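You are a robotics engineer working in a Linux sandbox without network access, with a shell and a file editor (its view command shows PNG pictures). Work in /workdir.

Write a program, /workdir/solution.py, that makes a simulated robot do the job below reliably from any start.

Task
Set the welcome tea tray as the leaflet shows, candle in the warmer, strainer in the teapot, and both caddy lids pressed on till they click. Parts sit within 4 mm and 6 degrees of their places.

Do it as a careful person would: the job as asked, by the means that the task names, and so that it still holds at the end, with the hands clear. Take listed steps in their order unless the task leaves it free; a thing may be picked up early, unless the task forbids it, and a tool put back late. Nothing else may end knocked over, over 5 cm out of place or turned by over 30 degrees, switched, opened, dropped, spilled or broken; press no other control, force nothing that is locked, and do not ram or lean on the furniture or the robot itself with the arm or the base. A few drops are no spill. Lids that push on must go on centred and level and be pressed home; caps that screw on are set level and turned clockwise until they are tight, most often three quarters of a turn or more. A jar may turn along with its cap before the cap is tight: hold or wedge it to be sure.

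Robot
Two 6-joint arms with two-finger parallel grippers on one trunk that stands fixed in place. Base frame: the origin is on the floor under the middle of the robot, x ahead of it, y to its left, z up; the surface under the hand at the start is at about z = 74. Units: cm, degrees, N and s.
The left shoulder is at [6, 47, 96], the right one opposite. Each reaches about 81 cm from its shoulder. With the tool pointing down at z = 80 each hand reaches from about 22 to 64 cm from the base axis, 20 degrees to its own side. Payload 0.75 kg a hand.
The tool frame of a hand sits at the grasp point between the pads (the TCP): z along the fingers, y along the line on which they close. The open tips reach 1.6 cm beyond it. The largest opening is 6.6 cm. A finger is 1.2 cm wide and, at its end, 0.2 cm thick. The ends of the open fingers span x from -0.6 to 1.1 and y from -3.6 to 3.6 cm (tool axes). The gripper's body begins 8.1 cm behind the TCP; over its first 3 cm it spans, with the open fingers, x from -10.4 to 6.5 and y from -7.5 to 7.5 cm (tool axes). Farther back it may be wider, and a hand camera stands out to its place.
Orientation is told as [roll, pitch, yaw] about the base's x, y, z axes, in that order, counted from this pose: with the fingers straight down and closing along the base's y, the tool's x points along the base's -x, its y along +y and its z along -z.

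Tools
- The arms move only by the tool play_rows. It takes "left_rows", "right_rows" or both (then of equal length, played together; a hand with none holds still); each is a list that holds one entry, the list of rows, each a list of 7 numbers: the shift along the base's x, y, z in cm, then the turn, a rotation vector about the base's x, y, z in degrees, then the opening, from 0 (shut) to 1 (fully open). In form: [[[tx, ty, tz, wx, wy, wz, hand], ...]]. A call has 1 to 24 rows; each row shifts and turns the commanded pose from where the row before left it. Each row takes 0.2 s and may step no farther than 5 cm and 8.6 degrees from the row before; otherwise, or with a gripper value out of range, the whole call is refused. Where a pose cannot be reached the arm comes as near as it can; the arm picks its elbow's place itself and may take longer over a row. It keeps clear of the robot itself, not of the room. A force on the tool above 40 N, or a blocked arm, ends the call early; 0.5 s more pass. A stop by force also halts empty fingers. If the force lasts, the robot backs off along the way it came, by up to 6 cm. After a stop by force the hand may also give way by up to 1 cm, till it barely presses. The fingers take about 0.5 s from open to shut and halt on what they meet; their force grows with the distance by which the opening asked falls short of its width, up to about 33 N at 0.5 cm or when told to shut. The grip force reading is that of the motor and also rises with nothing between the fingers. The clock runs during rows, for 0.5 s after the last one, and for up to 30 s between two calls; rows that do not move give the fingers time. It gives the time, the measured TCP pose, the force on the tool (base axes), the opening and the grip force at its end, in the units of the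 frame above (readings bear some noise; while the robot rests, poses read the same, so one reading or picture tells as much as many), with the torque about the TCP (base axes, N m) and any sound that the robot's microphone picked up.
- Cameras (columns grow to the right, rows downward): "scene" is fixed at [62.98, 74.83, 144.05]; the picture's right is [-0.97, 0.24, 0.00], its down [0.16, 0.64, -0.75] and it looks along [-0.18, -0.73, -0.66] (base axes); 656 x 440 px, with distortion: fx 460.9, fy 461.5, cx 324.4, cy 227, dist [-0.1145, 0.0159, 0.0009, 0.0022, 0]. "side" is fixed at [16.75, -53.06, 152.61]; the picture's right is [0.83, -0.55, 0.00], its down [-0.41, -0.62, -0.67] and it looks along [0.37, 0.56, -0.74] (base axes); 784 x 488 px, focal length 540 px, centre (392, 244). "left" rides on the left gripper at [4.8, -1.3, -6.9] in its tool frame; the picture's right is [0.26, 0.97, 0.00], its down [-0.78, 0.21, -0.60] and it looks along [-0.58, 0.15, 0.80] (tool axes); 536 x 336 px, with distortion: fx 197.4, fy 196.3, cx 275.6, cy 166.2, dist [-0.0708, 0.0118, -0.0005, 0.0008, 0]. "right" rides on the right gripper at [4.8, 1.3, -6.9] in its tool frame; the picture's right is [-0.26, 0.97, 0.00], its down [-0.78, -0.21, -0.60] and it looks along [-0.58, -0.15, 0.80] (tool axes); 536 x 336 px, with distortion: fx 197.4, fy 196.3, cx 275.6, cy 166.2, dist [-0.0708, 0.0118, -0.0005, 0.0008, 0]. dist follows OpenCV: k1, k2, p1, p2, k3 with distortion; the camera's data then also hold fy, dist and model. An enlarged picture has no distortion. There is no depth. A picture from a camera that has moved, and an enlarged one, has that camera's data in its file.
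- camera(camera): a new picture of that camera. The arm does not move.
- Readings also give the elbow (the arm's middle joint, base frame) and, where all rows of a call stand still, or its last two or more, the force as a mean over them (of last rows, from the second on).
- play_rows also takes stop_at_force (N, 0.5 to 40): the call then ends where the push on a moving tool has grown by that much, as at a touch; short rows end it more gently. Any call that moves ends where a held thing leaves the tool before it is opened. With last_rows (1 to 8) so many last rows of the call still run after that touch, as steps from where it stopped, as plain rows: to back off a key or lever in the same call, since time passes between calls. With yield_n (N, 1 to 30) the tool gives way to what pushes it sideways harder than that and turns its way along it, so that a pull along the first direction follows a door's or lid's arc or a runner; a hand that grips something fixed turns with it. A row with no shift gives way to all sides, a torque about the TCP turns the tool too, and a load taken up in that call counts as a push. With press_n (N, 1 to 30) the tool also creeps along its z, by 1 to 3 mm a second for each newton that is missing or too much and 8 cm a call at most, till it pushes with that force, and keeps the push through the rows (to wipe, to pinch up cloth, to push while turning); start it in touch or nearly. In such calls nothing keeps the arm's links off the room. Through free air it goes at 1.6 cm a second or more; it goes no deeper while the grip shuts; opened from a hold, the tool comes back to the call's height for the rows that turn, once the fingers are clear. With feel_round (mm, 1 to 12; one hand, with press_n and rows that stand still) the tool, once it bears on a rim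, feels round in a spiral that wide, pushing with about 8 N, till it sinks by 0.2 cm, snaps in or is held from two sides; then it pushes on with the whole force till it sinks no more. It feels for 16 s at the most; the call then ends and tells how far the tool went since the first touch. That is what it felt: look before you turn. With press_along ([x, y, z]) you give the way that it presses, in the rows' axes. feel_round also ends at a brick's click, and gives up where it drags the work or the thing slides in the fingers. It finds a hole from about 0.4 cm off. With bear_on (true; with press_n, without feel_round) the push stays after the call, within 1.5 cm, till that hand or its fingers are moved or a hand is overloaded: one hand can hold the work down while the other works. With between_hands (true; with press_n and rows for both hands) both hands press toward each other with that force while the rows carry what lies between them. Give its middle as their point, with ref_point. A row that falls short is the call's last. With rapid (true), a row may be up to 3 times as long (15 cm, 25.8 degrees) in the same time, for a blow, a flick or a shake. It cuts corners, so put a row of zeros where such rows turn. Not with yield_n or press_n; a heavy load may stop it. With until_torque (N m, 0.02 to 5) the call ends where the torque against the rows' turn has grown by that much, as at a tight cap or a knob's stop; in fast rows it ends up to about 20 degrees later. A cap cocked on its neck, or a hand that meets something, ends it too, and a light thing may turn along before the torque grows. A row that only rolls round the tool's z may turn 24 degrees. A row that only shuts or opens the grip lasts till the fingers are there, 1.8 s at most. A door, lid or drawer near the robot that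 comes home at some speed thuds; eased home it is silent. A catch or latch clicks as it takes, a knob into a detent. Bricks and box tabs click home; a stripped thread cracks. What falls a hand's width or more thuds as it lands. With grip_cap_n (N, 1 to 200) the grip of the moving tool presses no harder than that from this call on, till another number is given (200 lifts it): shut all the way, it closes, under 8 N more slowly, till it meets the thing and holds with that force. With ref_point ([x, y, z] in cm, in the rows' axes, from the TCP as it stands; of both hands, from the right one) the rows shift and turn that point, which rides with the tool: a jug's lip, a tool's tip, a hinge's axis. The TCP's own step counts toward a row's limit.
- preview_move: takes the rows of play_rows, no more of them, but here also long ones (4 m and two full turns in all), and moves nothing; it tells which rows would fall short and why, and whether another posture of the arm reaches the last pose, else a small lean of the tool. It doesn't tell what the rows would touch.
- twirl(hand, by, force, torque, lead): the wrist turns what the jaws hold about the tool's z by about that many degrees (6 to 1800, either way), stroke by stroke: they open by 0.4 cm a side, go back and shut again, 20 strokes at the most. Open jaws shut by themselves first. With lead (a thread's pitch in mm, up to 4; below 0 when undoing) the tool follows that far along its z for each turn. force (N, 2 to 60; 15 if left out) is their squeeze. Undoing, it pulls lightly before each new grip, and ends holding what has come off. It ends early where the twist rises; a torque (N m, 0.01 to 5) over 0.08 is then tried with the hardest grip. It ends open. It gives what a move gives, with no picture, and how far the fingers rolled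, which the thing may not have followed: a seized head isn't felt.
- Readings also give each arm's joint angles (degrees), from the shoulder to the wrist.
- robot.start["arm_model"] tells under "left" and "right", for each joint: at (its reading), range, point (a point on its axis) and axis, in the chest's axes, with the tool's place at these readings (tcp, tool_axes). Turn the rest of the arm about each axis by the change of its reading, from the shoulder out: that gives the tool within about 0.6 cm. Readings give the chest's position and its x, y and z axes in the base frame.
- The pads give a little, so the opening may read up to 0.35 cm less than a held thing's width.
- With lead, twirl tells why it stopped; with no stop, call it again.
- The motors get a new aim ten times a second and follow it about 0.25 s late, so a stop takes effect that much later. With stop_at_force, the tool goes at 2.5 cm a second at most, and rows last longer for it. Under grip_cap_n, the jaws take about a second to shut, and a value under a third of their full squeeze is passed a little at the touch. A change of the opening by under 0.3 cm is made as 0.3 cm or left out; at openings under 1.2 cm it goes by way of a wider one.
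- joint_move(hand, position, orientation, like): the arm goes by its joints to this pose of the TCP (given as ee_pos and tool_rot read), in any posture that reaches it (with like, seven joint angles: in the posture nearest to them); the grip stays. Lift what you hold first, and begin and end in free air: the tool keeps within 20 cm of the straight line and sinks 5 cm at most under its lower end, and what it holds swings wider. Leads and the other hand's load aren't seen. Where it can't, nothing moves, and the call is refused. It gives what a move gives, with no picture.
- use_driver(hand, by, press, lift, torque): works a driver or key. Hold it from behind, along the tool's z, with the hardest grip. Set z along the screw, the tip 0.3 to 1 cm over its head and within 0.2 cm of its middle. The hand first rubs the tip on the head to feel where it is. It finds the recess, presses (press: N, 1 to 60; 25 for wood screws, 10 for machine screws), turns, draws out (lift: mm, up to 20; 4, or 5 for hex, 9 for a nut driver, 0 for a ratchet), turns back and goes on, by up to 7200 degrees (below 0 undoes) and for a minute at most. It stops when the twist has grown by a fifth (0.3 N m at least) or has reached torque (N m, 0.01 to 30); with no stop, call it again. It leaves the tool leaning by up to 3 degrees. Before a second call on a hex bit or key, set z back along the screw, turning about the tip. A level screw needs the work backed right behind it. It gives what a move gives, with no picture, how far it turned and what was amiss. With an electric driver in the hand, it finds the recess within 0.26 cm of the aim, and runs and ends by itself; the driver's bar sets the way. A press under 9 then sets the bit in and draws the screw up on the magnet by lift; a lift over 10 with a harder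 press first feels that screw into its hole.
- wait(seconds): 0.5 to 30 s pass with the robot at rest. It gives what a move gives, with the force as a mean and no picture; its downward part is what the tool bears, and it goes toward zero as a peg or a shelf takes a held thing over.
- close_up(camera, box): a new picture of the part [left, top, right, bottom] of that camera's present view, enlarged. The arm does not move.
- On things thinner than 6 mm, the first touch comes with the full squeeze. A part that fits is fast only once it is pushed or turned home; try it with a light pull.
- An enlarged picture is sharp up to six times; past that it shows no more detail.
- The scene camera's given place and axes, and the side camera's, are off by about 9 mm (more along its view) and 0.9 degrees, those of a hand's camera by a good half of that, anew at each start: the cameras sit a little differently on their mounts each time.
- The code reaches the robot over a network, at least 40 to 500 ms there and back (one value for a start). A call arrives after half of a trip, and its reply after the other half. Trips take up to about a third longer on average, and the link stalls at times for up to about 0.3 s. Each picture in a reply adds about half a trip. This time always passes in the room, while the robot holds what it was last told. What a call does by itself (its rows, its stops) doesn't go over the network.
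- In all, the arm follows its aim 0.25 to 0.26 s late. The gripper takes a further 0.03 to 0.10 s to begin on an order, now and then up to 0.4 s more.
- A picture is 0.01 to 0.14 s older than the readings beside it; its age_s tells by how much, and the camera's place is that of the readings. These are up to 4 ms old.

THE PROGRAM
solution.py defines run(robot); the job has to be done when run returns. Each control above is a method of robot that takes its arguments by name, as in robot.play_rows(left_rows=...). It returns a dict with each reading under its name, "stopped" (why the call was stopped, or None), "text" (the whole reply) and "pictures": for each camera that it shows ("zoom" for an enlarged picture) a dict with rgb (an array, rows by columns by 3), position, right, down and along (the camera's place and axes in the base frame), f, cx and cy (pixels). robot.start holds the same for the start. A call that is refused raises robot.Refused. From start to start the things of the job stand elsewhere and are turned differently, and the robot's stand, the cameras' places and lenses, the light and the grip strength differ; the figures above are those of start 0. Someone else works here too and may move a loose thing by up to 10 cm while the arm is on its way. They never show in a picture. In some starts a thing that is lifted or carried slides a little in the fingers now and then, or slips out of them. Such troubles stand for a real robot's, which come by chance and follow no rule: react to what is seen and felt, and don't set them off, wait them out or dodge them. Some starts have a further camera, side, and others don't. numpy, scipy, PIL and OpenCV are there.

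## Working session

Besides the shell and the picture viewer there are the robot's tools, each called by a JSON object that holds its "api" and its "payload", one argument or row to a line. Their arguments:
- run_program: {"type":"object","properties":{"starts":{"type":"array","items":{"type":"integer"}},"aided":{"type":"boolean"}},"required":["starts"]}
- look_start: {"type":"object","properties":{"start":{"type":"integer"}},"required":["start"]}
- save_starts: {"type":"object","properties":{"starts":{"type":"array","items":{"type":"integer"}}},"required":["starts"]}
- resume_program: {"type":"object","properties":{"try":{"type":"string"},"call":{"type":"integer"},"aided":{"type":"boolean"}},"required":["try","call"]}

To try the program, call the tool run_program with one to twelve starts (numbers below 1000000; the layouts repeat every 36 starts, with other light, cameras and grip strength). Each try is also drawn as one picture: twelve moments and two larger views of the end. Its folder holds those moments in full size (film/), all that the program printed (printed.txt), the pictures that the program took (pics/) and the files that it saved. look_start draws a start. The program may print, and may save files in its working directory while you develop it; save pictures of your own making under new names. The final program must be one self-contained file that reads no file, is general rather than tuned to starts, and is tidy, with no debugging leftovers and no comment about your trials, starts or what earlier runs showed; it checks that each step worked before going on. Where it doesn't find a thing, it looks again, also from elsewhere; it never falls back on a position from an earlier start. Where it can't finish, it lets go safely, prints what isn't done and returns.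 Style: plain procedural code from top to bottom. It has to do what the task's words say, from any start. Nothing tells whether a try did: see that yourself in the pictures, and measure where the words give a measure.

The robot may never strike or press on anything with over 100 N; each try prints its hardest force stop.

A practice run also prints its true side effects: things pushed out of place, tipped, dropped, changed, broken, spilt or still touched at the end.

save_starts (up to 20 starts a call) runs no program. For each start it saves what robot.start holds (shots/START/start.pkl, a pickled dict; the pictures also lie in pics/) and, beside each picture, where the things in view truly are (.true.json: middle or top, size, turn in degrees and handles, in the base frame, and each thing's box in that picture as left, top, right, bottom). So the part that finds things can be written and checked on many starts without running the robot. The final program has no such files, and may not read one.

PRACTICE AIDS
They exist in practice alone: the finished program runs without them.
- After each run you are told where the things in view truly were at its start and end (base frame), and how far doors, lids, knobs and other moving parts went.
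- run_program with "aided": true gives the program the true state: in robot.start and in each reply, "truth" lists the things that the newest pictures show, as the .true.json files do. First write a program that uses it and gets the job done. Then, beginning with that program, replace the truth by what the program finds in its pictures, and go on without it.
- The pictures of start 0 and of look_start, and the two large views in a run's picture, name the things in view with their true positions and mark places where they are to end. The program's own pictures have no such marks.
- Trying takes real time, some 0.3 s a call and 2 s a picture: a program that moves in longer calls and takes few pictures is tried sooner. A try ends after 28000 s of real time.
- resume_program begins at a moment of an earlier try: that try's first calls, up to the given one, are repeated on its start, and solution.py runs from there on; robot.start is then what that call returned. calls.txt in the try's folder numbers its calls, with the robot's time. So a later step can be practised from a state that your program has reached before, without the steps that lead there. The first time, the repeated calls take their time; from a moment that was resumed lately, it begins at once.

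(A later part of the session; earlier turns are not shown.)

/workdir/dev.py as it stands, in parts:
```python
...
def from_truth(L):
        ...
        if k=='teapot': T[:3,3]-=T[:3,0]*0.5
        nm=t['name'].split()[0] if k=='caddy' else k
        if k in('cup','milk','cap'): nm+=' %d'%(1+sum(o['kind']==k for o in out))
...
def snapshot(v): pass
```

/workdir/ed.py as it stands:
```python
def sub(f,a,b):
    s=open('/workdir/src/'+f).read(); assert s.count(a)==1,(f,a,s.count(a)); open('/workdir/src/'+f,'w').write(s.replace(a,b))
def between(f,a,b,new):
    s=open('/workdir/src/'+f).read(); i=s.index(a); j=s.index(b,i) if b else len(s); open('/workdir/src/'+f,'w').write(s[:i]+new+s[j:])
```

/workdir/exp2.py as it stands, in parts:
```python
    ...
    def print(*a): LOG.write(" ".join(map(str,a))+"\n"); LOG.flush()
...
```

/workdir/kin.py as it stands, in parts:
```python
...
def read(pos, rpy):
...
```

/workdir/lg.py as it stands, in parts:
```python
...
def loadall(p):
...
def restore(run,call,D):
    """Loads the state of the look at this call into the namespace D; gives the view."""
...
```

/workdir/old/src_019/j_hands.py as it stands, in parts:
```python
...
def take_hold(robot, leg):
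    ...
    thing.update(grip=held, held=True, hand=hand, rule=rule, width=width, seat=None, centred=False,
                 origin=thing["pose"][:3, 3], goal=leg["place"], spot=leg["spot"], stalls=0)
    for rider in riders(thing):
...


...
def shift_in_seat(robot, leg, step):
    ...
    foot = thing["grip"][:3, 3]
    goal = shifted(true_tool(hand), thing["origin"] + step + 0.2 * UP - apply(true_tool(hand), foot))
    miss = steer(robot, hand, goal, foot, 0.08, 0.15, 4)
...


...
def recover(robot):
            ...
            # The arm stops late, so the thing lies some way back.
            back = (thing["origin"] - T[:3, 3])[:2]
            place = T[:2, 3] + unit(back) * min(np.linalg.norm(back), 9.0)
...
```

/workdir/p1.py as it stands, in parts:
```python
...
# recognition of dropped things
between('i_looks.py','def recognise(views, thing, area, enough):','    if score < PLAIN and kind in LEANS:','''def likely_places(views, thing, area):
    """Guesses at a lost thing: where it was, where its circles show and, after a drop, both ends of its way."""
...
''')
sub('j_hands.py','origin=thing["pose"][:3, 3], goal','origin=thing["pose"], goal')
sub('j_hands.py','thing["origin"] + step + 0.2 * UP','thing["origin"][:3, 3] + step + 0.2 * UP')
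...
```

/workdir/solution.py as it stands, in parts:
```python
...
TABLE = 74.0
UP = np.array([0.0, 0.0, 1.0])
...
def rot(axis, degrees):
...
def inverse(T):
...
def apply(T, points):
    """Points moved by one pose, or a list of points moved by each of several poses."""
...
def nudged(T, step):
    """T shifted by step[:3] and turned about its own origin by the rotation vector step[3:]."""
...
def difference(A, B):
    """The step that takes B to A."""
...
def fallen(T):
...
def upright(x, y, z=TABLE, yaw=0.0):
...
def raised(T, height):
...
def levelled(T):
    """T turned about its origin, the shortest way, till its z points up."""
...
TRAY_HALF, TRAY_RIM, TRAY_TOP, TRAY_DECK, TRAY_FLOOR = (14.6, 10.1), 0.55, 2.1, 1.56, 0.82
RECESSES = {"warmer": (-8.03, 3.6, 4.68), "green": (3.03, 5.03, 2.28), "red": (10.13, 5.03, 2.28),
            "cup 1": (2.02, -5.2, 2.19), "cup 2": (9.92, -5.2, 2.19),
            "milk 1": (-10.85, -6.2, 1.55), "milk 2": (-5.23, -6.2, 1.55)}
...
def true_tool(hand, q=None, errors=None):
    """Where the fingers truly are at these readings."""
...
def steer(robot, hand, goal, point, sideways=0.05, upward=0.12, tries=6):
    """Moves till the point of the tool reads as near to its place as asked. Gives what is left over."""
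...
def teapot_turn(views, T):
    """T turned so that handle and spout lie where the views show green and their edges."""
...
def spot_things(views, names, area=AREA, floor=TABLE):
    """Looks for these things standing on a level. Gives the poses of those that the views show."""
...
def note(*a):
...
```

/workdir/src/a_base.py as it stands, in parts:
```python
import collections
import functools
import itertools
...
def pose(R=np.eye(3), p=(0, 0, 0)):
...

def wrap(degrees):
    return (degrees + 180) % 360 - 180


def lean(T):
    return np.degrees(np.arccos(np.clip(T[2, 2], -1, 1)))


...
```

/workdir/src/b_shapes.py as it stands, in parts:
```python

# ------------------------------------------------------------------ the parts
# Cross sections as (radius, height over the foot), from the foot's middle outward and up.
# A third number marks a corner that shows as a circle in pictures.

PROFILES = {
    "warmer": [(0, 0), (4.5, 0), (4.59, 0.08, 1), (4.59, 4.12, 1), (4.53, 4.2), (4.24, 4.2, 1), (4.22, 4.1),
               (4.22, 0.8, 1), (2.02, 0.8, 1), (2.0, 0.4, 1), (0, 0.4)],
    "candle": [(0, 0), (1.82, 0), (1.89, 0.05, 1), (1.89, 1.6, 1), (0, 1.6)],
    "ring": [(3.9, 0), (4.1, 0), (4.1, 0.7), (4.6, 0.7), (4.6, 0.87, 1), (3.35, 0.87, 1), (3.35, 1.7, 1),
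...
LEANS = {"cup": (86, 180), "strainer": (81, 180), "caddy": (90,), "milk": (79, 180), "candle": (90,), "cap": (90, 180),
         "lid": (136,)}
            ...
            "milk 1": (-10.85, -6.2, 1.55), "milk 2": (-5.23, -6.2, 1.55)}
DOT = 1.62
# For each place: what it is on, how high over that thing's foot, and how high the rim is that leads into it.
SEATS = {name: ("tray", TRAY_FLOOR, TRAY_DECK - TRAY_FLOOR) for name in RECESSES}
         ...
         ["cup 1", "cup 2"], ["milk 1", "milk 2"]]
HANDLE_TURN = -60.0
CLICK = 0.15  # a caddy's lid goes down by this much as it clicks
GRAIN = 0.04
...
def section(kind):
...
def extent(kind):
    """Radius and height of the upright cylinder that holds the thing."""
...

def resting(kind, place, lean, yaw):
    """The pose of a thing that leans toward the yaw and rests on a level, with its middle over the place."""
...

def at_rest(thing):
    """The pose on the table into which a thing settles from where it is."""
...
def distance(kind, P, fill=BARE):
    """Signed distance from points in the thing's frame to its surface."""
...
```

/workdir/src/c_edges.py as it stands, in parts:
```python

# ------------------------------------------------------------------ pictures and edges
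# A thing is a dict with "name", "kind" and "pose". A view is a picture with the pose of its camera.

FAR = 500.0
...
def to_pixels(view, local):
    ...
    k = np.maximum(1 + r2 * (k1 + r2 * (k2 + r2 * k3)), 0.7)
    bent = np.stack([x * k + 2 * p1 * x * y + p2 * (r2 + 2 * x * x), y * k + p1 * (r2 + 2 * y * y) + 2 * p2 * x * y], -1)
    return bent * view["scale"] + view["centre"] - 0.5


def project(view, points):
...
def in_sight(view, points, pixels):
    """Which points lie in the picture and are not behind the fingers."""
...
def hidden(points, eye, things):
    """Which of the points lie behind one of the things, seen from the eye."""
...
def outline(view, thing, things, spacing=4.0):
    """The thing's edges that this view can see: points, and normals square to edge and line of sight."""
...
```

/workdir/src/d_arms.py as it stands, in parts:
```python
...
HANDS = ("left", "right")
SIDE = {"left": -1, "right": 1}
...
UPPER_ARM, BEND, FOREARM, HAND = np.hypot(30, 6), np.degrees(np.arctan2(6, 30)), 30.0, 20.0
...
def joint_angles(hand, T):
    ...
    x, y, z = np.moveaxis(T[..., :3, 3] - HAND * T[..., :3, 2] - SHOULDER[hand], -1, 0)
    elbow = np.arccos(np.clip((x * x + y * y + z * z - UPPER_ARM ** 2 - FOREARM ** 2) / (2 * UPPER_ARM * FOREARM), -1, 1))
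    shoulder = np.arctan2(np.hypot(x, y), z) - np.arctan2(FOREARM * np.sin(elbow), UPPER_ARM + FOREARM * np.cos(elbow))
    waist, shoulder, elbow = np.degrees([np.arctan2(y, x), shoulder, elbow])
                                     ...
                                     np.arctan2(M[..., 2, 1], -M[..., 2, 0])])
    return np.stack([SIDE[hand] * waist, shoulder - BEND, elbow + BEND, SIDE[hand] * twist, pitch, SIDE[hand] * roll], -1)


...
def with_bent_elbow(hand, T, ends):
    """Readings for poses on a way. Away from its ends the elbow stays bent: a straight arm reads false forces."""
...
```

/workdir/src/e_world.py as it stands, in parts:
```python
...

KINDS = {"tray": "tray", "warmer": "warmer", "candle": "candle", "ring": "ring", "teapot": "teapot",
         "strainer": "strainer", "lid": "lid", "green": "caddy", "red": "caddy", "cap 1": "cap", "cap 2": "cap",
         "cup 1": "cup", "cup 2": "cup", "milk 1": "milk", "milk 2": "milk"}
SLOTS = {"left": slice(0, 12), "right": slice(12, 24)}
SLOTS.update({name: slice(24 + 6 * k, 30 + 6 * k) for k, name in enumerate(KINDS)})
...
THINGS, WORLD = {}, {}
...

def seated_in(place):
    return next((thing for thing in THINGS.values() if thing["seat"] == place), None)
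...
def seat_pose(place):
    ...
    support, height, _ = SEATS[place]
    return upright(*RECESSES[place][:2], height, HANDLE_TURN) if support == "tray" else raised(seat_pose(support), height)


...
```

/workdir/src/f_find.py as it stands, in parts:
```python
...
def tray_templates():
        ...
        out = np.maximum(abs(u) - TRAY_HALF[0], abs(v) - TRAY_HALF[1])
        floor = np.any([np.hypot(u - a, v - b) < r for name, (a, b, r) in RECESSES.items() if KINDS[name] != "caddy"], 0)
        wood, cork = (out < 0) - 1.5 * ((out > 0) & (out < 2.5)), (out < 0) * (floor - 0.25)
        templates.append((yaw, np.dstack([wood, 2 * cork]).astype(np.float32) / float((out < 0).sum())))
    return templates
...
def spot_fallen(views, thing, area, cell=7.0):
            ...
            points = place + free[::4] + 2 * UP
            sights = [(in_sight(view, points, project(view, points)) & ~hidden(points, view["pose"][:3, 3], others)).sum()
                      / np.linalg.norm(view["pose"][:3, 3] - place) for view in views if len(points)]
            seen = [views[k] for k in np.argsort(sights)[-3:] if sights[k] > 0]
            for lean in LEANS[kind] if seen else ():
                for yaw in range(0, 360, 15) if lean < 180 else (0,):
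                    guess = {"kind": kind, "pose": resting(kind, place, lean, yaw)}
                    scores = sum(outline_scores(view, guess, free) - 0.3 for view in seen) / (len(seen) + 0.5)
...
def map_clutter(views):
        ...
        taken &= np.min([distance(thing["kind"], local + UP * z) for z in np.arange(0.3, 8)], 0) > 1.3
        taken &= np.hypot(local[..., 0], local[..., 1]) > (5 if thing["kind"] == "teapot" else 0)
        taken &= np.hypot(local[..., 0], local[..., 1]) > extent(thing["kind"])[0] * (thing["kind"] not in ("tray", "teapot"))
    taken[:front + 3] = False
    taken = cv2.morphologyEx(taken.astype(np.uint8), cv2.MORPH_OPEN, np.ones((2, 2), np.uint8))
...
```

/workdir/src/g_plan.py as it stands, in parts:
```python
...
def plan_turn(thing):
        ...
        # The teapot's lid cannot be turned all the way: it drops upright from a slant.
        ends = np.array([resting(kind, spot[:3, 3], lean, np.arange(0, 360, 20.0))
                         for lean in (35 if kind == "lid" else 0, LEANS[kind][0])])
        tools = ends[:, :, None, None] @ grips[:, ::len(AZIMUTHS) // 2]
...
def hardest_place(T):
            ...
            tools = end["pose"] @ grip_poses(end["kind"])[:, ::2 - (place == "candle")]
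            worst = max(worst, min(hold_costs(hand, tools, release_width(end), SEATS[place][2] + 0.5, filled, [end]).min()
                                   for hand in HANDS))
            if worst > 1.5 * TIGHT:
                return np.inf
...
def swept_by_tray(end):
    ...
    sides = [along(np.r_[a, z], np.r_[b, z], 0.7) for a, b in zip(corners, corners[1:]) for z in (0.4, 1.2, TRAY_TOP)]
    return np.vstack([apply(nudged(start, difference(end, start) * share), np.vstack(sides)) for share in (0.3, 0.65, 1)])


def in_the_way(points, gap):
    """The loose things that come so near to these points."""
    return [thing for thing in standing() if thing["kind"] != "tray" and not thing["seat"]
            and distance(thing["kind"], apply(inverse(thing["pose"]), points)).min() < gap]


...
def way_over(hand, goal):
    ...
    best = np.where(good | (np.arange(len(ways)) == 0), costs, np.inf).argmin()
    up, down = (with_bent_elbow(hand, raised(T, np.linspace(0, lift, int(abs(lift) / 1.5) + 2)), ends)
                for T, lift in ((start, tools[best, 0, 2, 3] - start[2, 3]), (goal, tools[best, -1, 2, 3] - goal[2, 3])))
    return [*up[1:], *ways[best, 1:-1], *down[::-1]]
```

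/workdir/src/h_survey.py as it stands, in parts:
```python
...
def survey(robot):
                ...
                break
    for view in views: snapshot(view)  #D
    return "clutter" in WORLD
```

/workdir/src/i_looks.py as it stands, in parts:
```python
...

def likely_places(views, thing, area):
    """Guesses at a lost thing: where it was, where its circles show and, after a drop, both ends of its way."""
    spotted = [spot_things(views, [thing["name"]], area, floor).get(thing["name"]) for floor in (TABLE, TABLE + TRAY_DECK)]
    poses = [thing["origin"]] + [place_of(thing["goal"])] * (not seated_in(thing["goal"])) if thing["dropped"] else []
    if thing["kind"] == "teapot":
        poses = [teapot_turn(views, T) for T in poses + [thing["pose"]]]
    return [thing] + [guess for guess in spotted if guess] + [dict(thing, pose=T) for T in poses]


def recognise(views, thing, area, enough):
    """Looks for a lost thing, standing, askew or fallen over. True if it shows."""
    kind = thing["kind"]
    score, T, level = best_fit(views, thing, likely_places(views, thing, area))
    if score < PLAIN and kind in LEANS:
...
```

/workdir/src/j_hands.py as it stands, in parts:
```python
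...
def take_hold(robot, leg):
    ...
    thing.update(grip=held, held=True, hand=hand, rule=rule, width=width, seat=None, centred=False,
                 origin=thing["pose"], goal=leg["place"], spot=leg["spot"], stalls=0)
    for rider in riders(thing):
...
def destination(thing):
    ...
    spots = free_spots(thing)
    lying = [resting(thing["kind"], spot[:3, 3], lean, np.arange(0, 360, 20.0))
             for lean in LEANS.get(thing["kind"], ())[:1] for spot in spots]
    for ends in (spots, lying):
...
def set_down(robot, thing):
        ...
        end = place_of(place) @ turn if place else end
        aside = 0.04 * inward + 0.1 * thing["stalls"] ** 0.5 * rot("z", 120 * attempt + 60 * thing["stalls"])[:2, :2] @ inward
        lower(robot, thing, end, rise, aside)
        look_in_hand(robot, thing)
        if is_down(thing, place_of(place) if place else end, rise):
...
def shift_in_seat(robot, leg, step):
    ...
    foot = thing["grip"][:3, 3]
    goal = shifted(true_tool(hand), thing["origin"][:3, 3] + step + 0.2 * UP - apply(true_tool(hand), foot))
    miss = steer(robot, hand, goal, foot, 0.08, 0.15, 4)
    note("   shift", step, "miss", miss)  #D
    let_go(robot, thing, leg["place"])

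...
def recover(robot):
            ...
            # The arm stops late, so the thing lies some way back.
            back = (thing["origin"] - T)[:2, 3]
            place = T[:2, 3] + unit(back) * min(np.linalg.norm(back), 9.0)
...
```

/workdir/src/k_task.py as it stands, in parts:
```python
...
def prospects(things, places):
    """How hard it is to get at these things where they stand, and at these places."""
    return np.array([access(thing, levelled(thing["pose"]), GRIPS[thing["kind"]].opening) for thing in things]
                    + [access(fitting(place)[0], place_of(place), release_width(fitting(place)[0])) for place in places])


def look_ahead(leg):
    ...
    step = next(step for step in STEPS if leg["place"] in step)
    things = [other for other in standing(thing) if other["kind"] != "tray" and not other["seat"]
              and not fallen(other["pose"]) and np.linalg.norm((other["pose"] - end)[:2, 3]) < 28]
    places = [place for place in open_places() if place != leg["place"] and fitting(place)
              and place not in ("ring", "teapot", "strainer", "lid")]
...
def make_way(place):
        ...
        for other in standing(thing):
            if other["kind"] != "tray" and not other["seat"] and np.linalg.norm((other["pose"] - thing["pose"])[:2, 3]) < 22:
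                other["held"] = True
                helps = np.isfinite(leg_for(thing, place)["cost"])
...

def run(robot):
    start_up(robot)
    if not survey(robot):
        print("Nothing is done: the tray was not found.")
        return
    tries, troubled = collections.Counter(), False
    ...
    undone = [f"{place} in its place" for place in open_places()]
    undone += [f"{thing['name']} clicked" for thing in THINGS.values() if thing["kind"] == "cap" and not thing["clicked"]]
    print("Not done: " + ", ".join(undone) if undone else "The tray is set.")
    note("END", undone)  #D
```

View /workdir/runs/020_start235/film.png

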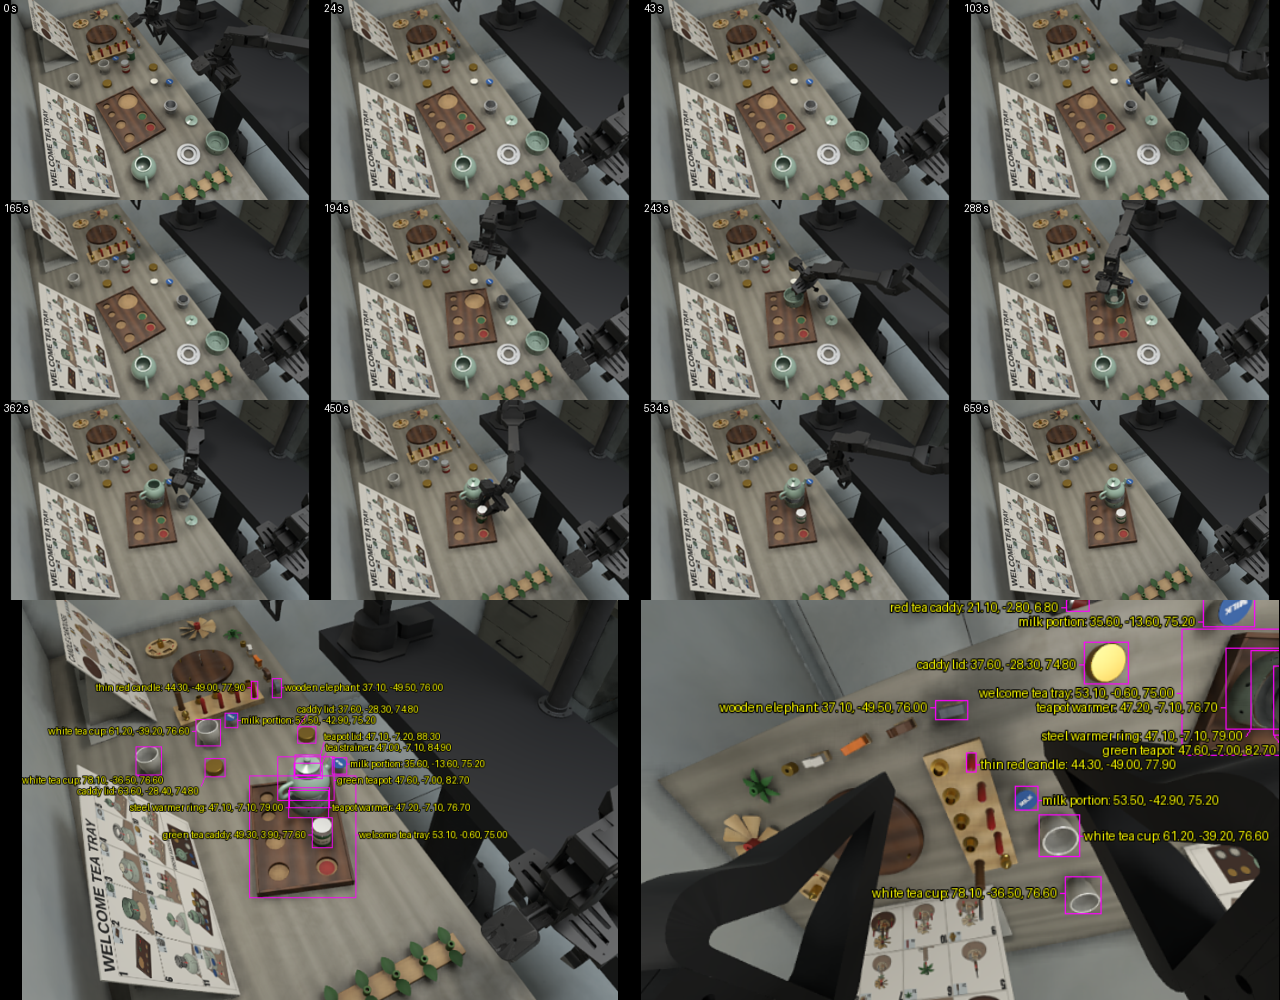

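```bash
cd /workdir; export OMP_NUM_THREADS=1 OPENBLAS_NUM_THREADS=1; cat > t_fp.py <<'E'
from dev import *
import dev; from lg import *
D=vars(dev); R=collections.defaultdict(list)
rng=np.random.default_rng(0)
for run in sys.argv[1:]:
    S=[s for s in loadall(f'runs/{run}/snaps.pkl') if s['found'] is not None and s['world'] and s['call']>31]
    for s in S[::3]:
        if any(t['held'] for t in s['things'].values()): continue
        v=restore(run,s['call'],D)
        for place in SEATS:
            t=seated_in(place); true=t is not None
            if not ready(place) or true and things_on(t): continue
            t=t or (fitting(place) or [None])[0]
            if t is None or t['lost']: continue
            g=dict(t,pose=place_of(place) if not true else t['pose'])
            if len(outline(v,g,standing(t))[0])<40: continue
            if len(R[t['kind'],true])>=14 or rng.random()<.3: continue
            t['lost']=True
            c=colour_match([v],g); sh,T=try_pose([v],t,g['pose'],doubt_of(g,.6,.5,9),1500)
            t['lost']=False
            R[t['kind'],true].append((c,sh))
for k in sorted(R):
    a=np.array(R[k]); print(k,'colour',np.sort(a[:,0]).round(2),'\n      share',np.sort(a[:,1]).round(2))
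E
timeout 550 python3 t_fp.py 020_start199 019_start183 019_start194
```

```text
('caddy', False) colour [0.   0.   0.02 0.06 0.07 0.08 0.08 0.09 0.09 0.09 0.1  0.15] 
      share [0.33 0.34 0.35 0.36 0.38 0.39 0.42 0.44 0.45 0.46 0.46 0.46]
('caddy', True) colour [0.   0.24] 
      share [0.7  0.77]
('candle', False) colour [0.01 0.01] 
      share [0.45 0.67]
('cap', False) colour [0.   0.   0.01 0.01 0.01 0.01] 
      share [0.4  0.52 0.59 0.69 0.71 0.72]
('cap', True) colour [0.15 0.3  0.74 0.9  0.91 0.91 0.95 0.97 0.97 0.98] 
      share [0.69 0.74 0.76 0.77 0.77 0.78 0.78 0.78 0.78 0.81]
('cup', False) colour [0.   0.01 0.06 0.12 0.23 0.24 0.24 0.25 0.25 0.36 0.38 0.39 0.42 0.58] 
      share [0.26 0.27 0.29 0.38 0.4  0.45 0.45 0.46 0.51 0.54 0.6  0.6  0.62 0.77]
('cup', True) colour [0.46 0.55 0.59 0.61 0.65 0.65] 
      share [0.74 0.76 0.79 0.8  0.8  0.81]
('lid', False) colour [0.13 0.14 0.14] 
      share [0.35 0.45 0.64]
('lid', True) colour [0.3  0.51 0.72 0.76 0.77 0.85 0.98] 
      share [0.48 0.7  0.71 0.72 0.76 0.76 0.81]
('milk', False) colour [0. 0. 0.] 
      share [0.   0.39 0.54]
('milk', True) colour [0.78] 
      share [0.85]
('ring', False) colour [0.1] 
      share [0.44]
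('ring', True) colour [0.92] 
      share [0.6]
('strainer', False) colour [0.1] 
      share [0.47]
('strainer', True) colour [0.43 0.54 0.64 0.64 0.68] 
      share [0.67 0.67 0.73 0.73 0.78]
('teapot', False) colour [0.13 0.25] 
      share [0.35 0.53]
('warmer', False) colour [0.04 0.04 0.07] 
      share [0.36 0.4  0.41]
('warmer', True) colour [0.38] 
      share [0.81]
```

```bash
cd /workdir; export OMP_NUM_THREADS=1 OPENBLAS_NUM_THREADS=1; python3 - <<'E'
from ed import *
between('i_looks.py','def likely_places(','def recognise(views','''def likely_places(views, thing, area):
    """Guesses at a lost thing: where it was, where its circles show and, after a drop, on what it was bound for."""
    name, poses = thing["name"], []
    spotted = [spot_things(views, [name], area, floor).get(name) for floor in (TABLE, TABLE + TRAY_DECK)]
    if thing["dropped"] and thing["goal"] not in RECESSES and not seated_in(thing["goal"]):
        poses.append(place_of(thing["goal"]))
    if name == "teapot":
        poses = [teapot_turn(views, T) for T in poses + [thing["pose"]]]
    perched = [dict(thing, pose=T) for T in poses if colour_match(views, dict(thing, pose=T)) > 0.2]
    return [thing] + [guess for guess in spotted if guess] + perched


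''')
sub('j_hands.py','origin=thing["pose"], goal','origin=thing["pose"][:3, 3], goal')
sub('j_hands.py','thing["origin"][:3, 3] + step + 0.2 * UP','thing["origin"] + step + 0.2 * UP')
sub('j_hands.py','back = (thing["origin"] - T)[:2, 3]','back = (thing["origin"] - T[:3, 3])[:2]')
E
sed -i "s/^t\['origin'\]=.*//" t_199.py; python3 t_199.py | head -12; grep -n '"green"\|"red"' src/*.py; awk 'length>120 && !/#D$/ {print FILENAME":"FNR": "length}' src/*.py; python3 -m pyflakes solution.py 2>&1 | head
```

```text
{'teapot': True} {'tray': (0.7710581421852112, 241), 'candle': (0.48752737045288086, 8), 'ring': (0.31360310316085815, 188), 'milk 1': (0.5027740597724915, 21), 'cup 1': (0.848893940448761, 63), 'milk 2': (0.49324488639831543, 19), 'warmer': (0.7123900651931763, 45), 'cap 2': (0.8216981291770935, 65), 'green': (0.9201894402503967, 50), 'red': (0.816073477268219, 56)}
True [ 59.24 -12.47  79.09] 11.825624421910094 0.9544336788787761 True 0.33609563899999995
[recognise level 0.29 [ 51.42 -13.22  74.  ] lean 0 False]
[recognise askew 0.46 [ 51.02 -12.98  75.24] lean 20]
[recognise askew 0.76 [ 59.24 -12.47  79.09] lean 1]
{'tray': (0.838043212890625, 219), 'ring': (0.6621596813201904, 33), 'cup 1': (0.8493813872337341, 63), 'teapot': (0.8352750539779663, 95), 'warmer': (0.8399243950843811, 36), 'cap 2': (0.8358402252197266, 65), 'green': (0.9202183485031128, 50), 'red': (0.8292984366416931, 56)}
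[ 59.23 -12.48  79.08] 11.806880672005029 0.8900261804134666
teapot teapot 2.249355289853523 right None
src/b_shapes.py:35:RECESSES = {"warmer": (-8.03, 3.6, 4.68), "green": (3.03, 5.03, 2.28), "red": (10.13, 5.03, 2.28),
src/b_shapes.py:43:              "cap 1": ("green", 4.75, 1.25), "cap 2": ("red", 4.75, 1.25)})
src/b_shapes.py:45:STEPS = [["warmer"], ["candle"], ["ring"], ["teapot"], ["strainer"], ["lid"], ["green", "red"], ["cap 1", "cap 2"],
src/b_shapes.py:162:        if name in ("green", "red"):
src/e_world.py:8:         "strainer": "strainer", "lid": "lid", "green": "caddy", "red": "caddy", "cap 1": "cap", "cap 2": "cap",
src/f_find.py:18:           "green": ([(2.19, 0.7), (2.19, 4.1)], (-0.4, -0.26, -0.9)),
src/f_find.py:19:           "red": ([(2.19, 0.7), (2.19, 4.1)], (0.7, 0.0, -0.9)),
src/c_edges.py:27: 121
src/d_arms.py:37: 122
src/d_arms.py:43: 122
src/e_world.py:70: 122
src/f_find.py:52: 121
src/f_find.py:178: 122
src/f_find.py:208: 126
src/g_plan.py:232: 122
src/g_plan.py:244: 122
src/g_plan.py:350: 121
src/j_hands.py:163: 126
src/k_task.py:57: 121
src/k_task.py:89: 125
src/k_task.py:241: 122
python3.13: No module named pyflakes
```

```bash
cd /workdir; export OMP_NUM_THREADS=1 OPENBLAS_NUM_THREADS=1; python3 - <<'E'
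from ed import *
between('b_shapes.py','RECESSES = {','DOT =','''RECESSES = {"warmer": (-8.03, 3.6, 4.68), "green caddy": (3.03, 5.03, 2.28), "red caddy": (10.13, 5.03, 2.28),
            "cup 1": (2.02, -5.2, 2.19), "cup 2": (9.92, -5.2, 2.19),
            "milk 1": (-10.85, -6.2, 1.55), "milk 2": (-5.23, -6.2, 1.55)}
''')
sub('b_shapes.py','DOT = 1.62\n','DOT = 1.62  # the radius of the coloured dots in the caddies\' recesses\n')
sub('b_shapes.py','"cap 1": ("green", 4.75, 1.25), "cap 2": ("red", 4.75, 1.25)','"cap 1": ("green caddy", 4.75, 1.25), "cap 2": ("red caddy", 4.75, 1.25)')
between('b_shapes.py','STEPS = [','HANDLE_TURN','''STEPS = [["warmer"], ["candle"], ["ring"], ["teapot"], ["strainer"], ["lid"], ["green caddy", "red caddy"],
         ["cap 1", "cap 2"], ["cup 1", "cup 2"], ["milk 1", "milk 2"]]
''')
sub('b_shapes.py','HANDLE_TURN = -60.0\n','HANDLE_TURN = -60.0  # where the teapot\'s handle points, in the tray\'s frame\n')
sub('b_shapes.py','if name in ("green", "red"):','if KINDS[name] == "caddy":')
sub('b_shapes.py','''# ------------------------------------------------------------------ the parts
# Cross sections''','''
# ------------------------------------------------------------------ the parts

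# Each thing's kind, by its name. The "lid" is the teapot's; a "cap" is a caddy's lid.
KINDS = {"tray": "tray", "warmer": "warmer", "candle": "candle", "ring": "ring", "teapot": "teapot",
         "strainer": "strainer", "lid": "lid", "green caddy": "caddy", "red caddy": "caddy",
         "cap 1": "cap", "cap 2": "cap", "cup 1": "cup", "cup 2": "cup", "milk 1": "milk", "milk 2": "milk"}
# Cross sections''')
sub('b_shapes.py','''shows as a circle in pictures.

''','''shows as a circle in pictures.
''')
between('e_world.py','KINDS = {','SLOTS = {','')
sub('f_find.py','"green": ([','"green caddy": ([')
sub('f_find.py','"red": ([','"red caddy": ([')
sub('c_edges.py','''    bent = np.stack([x * k + 2 * p1 * x * y + p2 * (r2 + 2 * x * x), y * k + p1 * (r2 + 2 * y * y) + 2 * p2 * x * y], -1)
''','''    bent = np.stack([x * k + 2 * p1 * x * y + p2 * (r2 + 2 * x * x),
                     y * k + 2 * p2 * x * y + p1 * (r2 + 2 * y * y)], -1)
''')
sub('c_edges.py','''
# ------------------------------------------------------------------ pictures''','''

# ------------------------------------------------------------------ pictures''')
sub('d_arms.py','''    elbow = np.arccos(np.clip((x * x + y * y + z * z - UPPER_ARM ** 2 - FOREARM ** 2) / (2 * UPPER_ARM * FOREARM), -1, 1))
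''','''    cosine = (x * x + y * y + z * z - UPPER_ARM ** 2 - FOREARM ** 2) / (2 * UPPER_ARM * FOREARM)
    elbow = np.arccos(np.clip(cosine, -1, 1))
''')
sub('d_arms.py','''    return np.stack([SIDE[hand] * waist, shoulder - BEND, elbow + BEND, SIDE[hand] * twist, pitch, SIDE[hand] * roll], -1)
''','''    side = SIDE[hand]
    return np.stack([side * waist, shoulder - BEND, elbow + BEND, side * twist, pitch, side * roll], -1)
''')
sub('e_world.py','''    return upright(*RECESSES[place][:2], height, HANDLE_TURN) if support == "tray" else raised(seat_pose(support), height)
''','''    if support == "tray":
        return upright(*RECESSES[place][:2], height, HANDLE_TURN)
    return raised(seat_pose(support), height)
''')
sub('f_find.py','''        floor = np.any([np.hypot(u - a, v - b) < r for name, (a, b, r) in RECESSES.items() if KINDS[name] != "caddy"], 0)
''','''        floor = np.any([np.hypot(u - a, v - b) < r for name, (a, b, r) in RECESSES.items()
                        if KINDS[name] != "caddy"], 0)
''')
sub('f_find.py','''            sights = [(in_sight(view, points, project(view, points)) & ~hidden(points, view["pose"][:3, 3], others)).sum()
                      / np.linalg.norm(view["pose"][:3, 3] - place) for view in views if len(points)]
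''','''            eyes = [view["pose"][:3, 3] for view in views if len(points)]
            sights = [(in_sight(view, points, project(view, points)) & ~hidden(points, eye, others)).sum()
                      / np.linalg.norm(eye - place) for view, eye in zip(views, eyes)]
''')
sub('f_find.py','''        taken &= np.hypot(local[..., 0], local[..., 1]) > (5 if thing["kind"] == "teapot" else 0)
        taken &= np.hypot(local[..., 0], local[..., 1]) > extent(thing["kind"])[0] * (thing["kind"] not in ("tray", "teapot"))
''','''        if thing["kind"] != "tray":
            taken &= np.hypot(local[..., 0], local[..., 1]) > min(extent(thing["kind"])[0], 5)
''')
sub('g_plan.py','''            worst = max(worst, min(hold_costs(hand, tools, release_width(end), SEATS[place][2] + 0.5, filled, [end]).min()
                                   for hand in HANDS))
''','''            costs = [hold_costs(hand, tools, release_width(end), SEATS[place][2] + 0.5, filled, [end])
                     for hand in HANDS]
            worst = max(worst, np.min(costs))
''')
sub('g_plan.py','''    return np.vstack([apply(nudged(start, difference(end, start) * share), np.vstack(sides)) for share in (0.3, 0.65, 1)])
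''','''    step = difference(end, start)
    return np.vstack([apply(nudged(start, step * share), np.vstack(sides)) for share in (0.3, 0.65, 1)])
''')
sub('g_plan.py','''    up, down = (with_bent_elbow(hand, raised(T, np.linspace(0, lift, int(abs(lift) / 1.5) + 2)), ends)
                for T, lift in ((start, tools[best, 0, 2, 3] - start[2, 3]), (goal, tools[best, -1, 2, 3] - goal[2, 3])))
''','''    lifts = tools[best, [0, -1], 2, 3] - (start[2, 3], goal[2, 3])
    up, down = (with_bent_elbow(hand, raised(T, np.linspace(0, lift, int(abs(lift) / 1.5) + 2)), ends)
                for T, lift in zip((start, goal), lifts))
''')
sub('j_hands.py','''        aside = 0.04 * inward + 0.1 * thing["stalls"] ** 0.5 * rot("z", 120 * attempt + 60 * thing["stalls"])[:2, :2] @ inward
        lower(robot, thing, end, rise, aside)
''','''        scatter = 0.1 * thing["stalls"] ** 0.5 * rot("z", 120 * attempt + 60 * thing["stalls"])[:2, :2]
        lower(robot, thing, end, rise, 0.04 * inward + scatter @ inward)
''')
sub('k_task.py','''    return np.array([access(thing, levelled(thing["pose"]), GRIPS[thing["kind"]].opening) for thing in things]
                    + [access(fitting(place)[0], place_of(place), release_width(fitting(place)[0])) for place in places])
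''','''    costs = [access(thing, levelled(thing["pose"]), GRIPS[thing["kind"]].opening) for thing in things]
    return costs + [access(fitting(place)[0], place_of(place), release_width(fitting(place)[0])) for place in places]
''')
sub('k_task.py','''            if other["kind"] != "tray" and not other["seat"] and np.linalg.norm((other["pose"] - thing["pose"])[:2, 3]) < 22:
''','''            if is_loose(other) and np.linalg.norm((other["pose"] - thing["pose"])[:2, 3]) < 22:
''')
sub('k_task.py','''    things = [other for other in standing(thing) if other["kind"] != "tray" and not other["seat"]
              and not fallen(other["pose"]) and np.linalg.norm((other["pose"] - end)[:2, 3]) < 28]
''','''    things = [other for other in standing(thing)
              if is_loose(other) and not fallen(other["pose"]) and np.linalg.norm((other["pose"] - end)[:2, 3]) < 28]
''')
sub('g_plan.py','''    return [thing for thing in standing() if thing["kind"] != "tray" and not thing["seat"]
            and distance(thing["kind"], apply(inverse(thing["pose"]), points)).min() < gap]
''','''    return [thing for thing in standing()
            if is_loose(thing) and distance(thing["kind"], apply(inverse(thing["pose"]), points)).min() < gap]
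''')
sub('e_world.py','''def seated_in(place):''','''def is_loose(thing):
    return thing["kind"] != "tray" and not thing["seat"]


def seated_in(place):''')
sub('k_task.py','''    undone += [f"{thing['name']} clicked" for thing in THINGS.values() if thing["kind"] == "cap" and not thing["clicked"]]
''','''    undone += [f"{name} clicked" for name, thing in THINGS.items() if thing["kind"] == "cap" and not thing["clicked"]]
''')
sub('h_survey.py','    for view in views: snapshot(view)  #D','    for view in views: snapshot(view)  #D')
E
sed -i "s/nm=t\['name'\].split()\[0\] if k=='caddy' else k/nm=t['name'].split()[0]+' caddy' if k=='caddy' else k/" dev.py
cat > build.py <<'E'
import glob,sys
parts=[open(f).read() for f in sorted(glob.glob('/workdir/src/[a-y]_*.py'))]
s=''.join(parts)
if sys.argv[1:]==['--final']:
    s=''.join(l for l in s.splitlines(True) if not l.rstrip().endswith('#D'))
else:
    for extra in sys.argv[1:]: s+='\n\n'+open(extra).read()
open('/workdir/solution.py','w').write(s); compile(s,'solution.py','exec'); print(len(s.split('\n')),'lines')
E
cat > lint.py <<'E'
import ast,builtins,re,collections
s=open('/workdir/solution.py').read(); t=ast.parse(s)
loads=collections.Counter(n.id for n in ast.walk(t) if isinstance(n,ast.Name) and isinstance(n.ctx,ast.Load))
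top=set()
for n in t.body:
    if isinstance(n,(ast.FunctionDef,ast.ClassDef)): 
        if n.name in top: print('twice',n.name)
        top.add(n.name)
    elif isinstance(n,(ast.Import,ast.ImportFrom)): top|={a.asname or a.name for a in n.names}
    else: top|={m.id for m in ast.walk(n) if isinstance(m,ast.Name) and isinstance(m.ctx,ast.Store)}
print('unused globals',[n for n in top if not loads[n]])
for f in t.body:
    if isinstance(f,ast.FunctionDef):
        st={m.id for m in ast.walk(f) if isinstance(m,ast.Name) and isinstance(m.ctx,ast.Store)}|{a.arg for m in ast.walk(f) if isinstance(m,ast.arguments) for a in m.args+[m.vararg,m.kwarg] if a}|{m.name for m in ast.walk(f) if isinstance(m,ast.ExceptHandler)}
        ld={m.id for m in ast.walk(f) if isinstance(m,ast.Name) and isinstance(m.ctx,ast.Load)}
        if st-ld-{'_',None}: print(f.name,'unused',st-ld-{'_',None})
        if ld-st-top-set(dir(builtins)): print(f.name,'UNDEFINED',ld-st-top-set(dir(builtins)))
        if st&top-{'_'}: print(f.name,'shadows',st&top)
        # defaults never overridden
        names=[a.arg for a in f.args.args]; nd=len(f.args.defaults)
        calls=[c for c in ast.walk(t) if isinstance(c,ast.Call) and isinstance(c.func,ast.Name) and c.func.id==f.name]
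        for i,a in enumerate(names):
            if i>=len(names)-nd and not any(len(c.args)>i or any(isinstance(x,ast.Starred) for x in c.args) or any(k.arg==a for k in c.keywords) for c in calls): print(f.name,'default never overridden',a)
for i,l in enumerate(s.split('\n')):
    if len(l)>120 or l!=l.rstrip(): print('line',i+1,len(l))
for m in re.finditer(r'(?<!\n\n)\n(# -{20}|def |@func|class )',s):
    ln=s[:m.start()].count('\n')+1; prev=s.split('\n')[ln-1]
    if not prev.startswith('@'): print('spacing',ln)
E
python3 build.py --final; python3 lint.py
```

```text
2321 lines
unused globals ['run', 'wrap']
rot shadows {'k'}
upright shadows {'x', 'y', 'z'}
resting shadows {'lean'}
distance shadows {'x', 'z', 'y'}
circle shadows {'x', 'y', 'z'}
tray_edges shadows {'name'}
round_edges shadows {'k'}
finger_sections shadows {'x', 'y', 'k'}
to_pixels shadows {'x', 'y', 'k'}
fit_edges shadows {'name', 'k'}
edge_distances shadows {'k'}
joint_angles shadows {'x', 'y', 'z'}
eased shadows {'k'}
rows_through shadows {'k'}
straight_way shadows {'k'}
forget shadows {'name'}
put_on_map shadows {'name'}
place_of shadows {'x', 'y'}
observe shadows {'k'}
refit shadows {'k'}
grid shadows {'x', 'y'}
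tray_templates shadows {'x', 'name', 'y'}
circle_spots shadows {'x', 'y', 'k'}
circle_spots default never overridden cell
colour_match shadows {'z'}
spot_things shadows {'x', 'name', 'y'}
spot_fallen shadows {'lean', 'k'}
spot_fallen default never overridden cell
map_clutter shadows {'z'}
room shadows {'x', 'y', 'z'}
plan_leg shadows {'k'}
plan_turn shadows {'lean'}
swept_by_tray shadows {'z'}
plan_pinch shadows {'x', 'y'}
carried_points shadows {'z'}
map_things shadows {'name'}
look shadows {'name'}
likely_places shadows {'name'}
destination shadows {'lean'}
shift_in_seat unused {'miss'}
cheapest_leg shadows {'z'}
run shadows {'name'}
spacing 16
spacing 1866
```

```bash
cd /workdir; export OMP_NUM_THREADS=1 OPENBLAS_NUM_THREADS=1; python3 - <<'E'
from ed import *
between('a_base.py','def wrap(','def lean(','')
sub('a_base.py','import collections\n','''"""Sets the welcome tea tray as the leaflet shows.

The hands' cameras first look round the table. Models of the parts are fitted to the edges in the pictures, which gives
the parts' poses and the arms' errors at once. Then the leaflet's steps follow in order: each part is taken, looked at
in the fingers, lowered into its place and looked at again, and the caddies' lids are pressed till they click. A part
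that has been moved or has slipped out is looked for and taken anew.
"""
import collections
''')
between('b_shapes.py','def resting(','def at_rest','''def resting(kind, place, slant, yaw):
    """The pose of a thing that leans toward the yaw and rests on a level, with its middle over the place."""
    R = rot("z", yaw) @ rot("y", slant)
    depth = (section(kind) @ (np.sin(np.radians(slant)), -np.cos(np.radians(slant)))).max()
    return pose(R, place + depth * UP - R[..., 2] * (1, 1, 0) * extent(kind)[1] / 2)


''')
sub('f_find.py','''            for lean in LEANS[kind] if seen else ():
                for yaw in range(0, 360, 15) if lean < 180 else (0,):
                    guess = {"kind": kind, "pose": resting(kind, place, lean, yaw)}''','''            for slant in LEANS[kind] if seen else ():
                for yaw in range(0, 360, 15) if slant < 180 else (0,):
                    guess = {"kind": kind, "pose": resting(kind, place, slant, yaw)}''')
sub('g_plan.py','''resting(kind, spot[:3, 3], lean, np.arange(0, 360, 20.0))
                         for lean in (35''','''resting(kind, spot[:3, 3], slant, np.arange(0, 360, 20.0))
                         for slant in (35''')
sub('j_hands.py','''resting(thing["kind"], spot[:3, 3], lean, np.arange(0, 360, 20.0))
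             for lean in LEANS''','''resting(thing["kind"], spot[:3, 3], slant, np.arange(0, 360, 20.0))
             for slant in LEANS''')
sub('j_hands.py','''    miss = steer(robot, hand, goal, foot, 0.08, 0.15, 4)
    note("   shift", step, "miss", miss)  #D
''','''    steer(robot, hand, goal, foot, 0.08, 0.15, 4)
    note("   shift", step, "miss", apply(true_tool(hand), foot) - apply(goal, foot))  #D
''')
E
python3 build.py --final; python3 lint.py | grep -v shadows; sed -n 1,26p solution.py; sed -n 1866,1876p solution.py
```

```text
2324 lines
unused globals ['run']
circle_spots default never overridden cell
spot_fallen default never overridden cell
spacing 23
spacing 1869
"""Sets the welcome tea tray as the leaflet shows.

The hands' cameras first look round the table. Models of the parts are fitted to the edges in the pictures, which gives
the parts' poses and the arms' errors at once. Then the leaflet's steps follow in order: each part is taken, looked at
in the fingers, lowered into its place and looked at again, and the caddies' lids are pressed till they click. A part
that has been moved or has slipped out is looked for and taken anew.
"""
import collections
import functools
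import itertools

import cv2
import numpy as np
from scipy.spatial.transform import Rotation

# Units: cm, degrees, N. Poses are 4 x 4 matrices in the base frame.

TABLE = 74.0
UP = np.array([0.0, 0.0, 1.0])


# ------------------------------------------------------------------ poses

def pose(R=np.eye(3), p=(0, 0, 0)):
    T = np.zeros(np.shape(R)[:-2] + (4, 4))
    T[..., :3, :3], T[..., :3, 3], T[..., 3, 3] = R, p, 1


# ------------------------------------------------------------------ taking, setting down and pressing

def grasp(robot, thing, hand, grip, rule, from_above=True):
    """Shuts the fingers on a thing, coming from above or along the fingers. Gives the thing's pose in the tool."""
    back = UP if from_above else -(thing["pose"] @ grip)[:3, 2]
    open_on_the_way(robot, hand, rule.opening)
    T = levelled(thing["pose"]) if from_above else thing["pose"]
    travel(robot, hand, shifted(T @ grip, (rule.depth + 2.5) * back))
    locate(robot, hand, thing)
```

```bash
cd /workdir; export OMP_NUM_THREADS=1 OPENBLAS_NUM_THREADS=1; python3 - <<'E'
from ed import *
sub('k_task.py','''def run(robot):
    start_up(robot)
    if not survey(robot):
        print("Nothing is done: the tray was not found.")
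''','''def begin(robot):
    """Takes the first look round, anew if an arm is stopped on its way. False if the tray is not found."""
    for _ in range(3):
        try:
            start_up(robot)
            return survey(robot)
        except (Trouble, robot.Refused) as trouble:
            print(trouble)
    return False


def run(robot):
    if not begin(robot):
        print("Nothing is done: the tray was not found.")
''')
E
grep -n "wrap(" *.py | grep -v "^solution\|^old" | head -5; timeout 500 python3 t_mock.py 35 2>&1 | tail -5; python3 build.py devtail.py
```

```text
ends.py:20:        out.append('%s %+.2f %+.2f (%+.2f %+.2f)'%(k[:3],*d,*e)+(' yaw %+.0f'%wrap(t['yaw']-tr['yaw']+60) if k=='teapot' else ''))
cup 2 gap 1.2 dq 10 elbow 50 miss 0.0 2 3 4 4 4 4 4 4 4 3 4 6 7 8 10 11 12 13 14 14 14 14 14 13 12 10 9 8 6 5 3 2
cup 2 gap 2.1 dq 3 elbow 44 miss 0.0 2 3 4 5 6 8 9 10 10 10 10 10 10 10 10 10 10 10 10 9 9 8 7 6 5 4
milk 2 gap 1.4 dq 3 elbow 39 miss 0.0 2 2 2 3 3 3 3 3 3 3 3 3 3 3 3 5 5 5 5 5 5 5 5 5 5 5 5 5 4 4 4 4 4 4 4
milk 1 gap 0.8 dq 5 elbow 36 miss 0.0 2 3 4 5 6 6 7 8 9 10 11 13 14 14 14 14 14 14 14 14 14 14 13 13 13 12 10 9 8 6 5 4
   min gap held 0.8 empty 1.8 dq 11 mean height 7.8
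2399 lines
```

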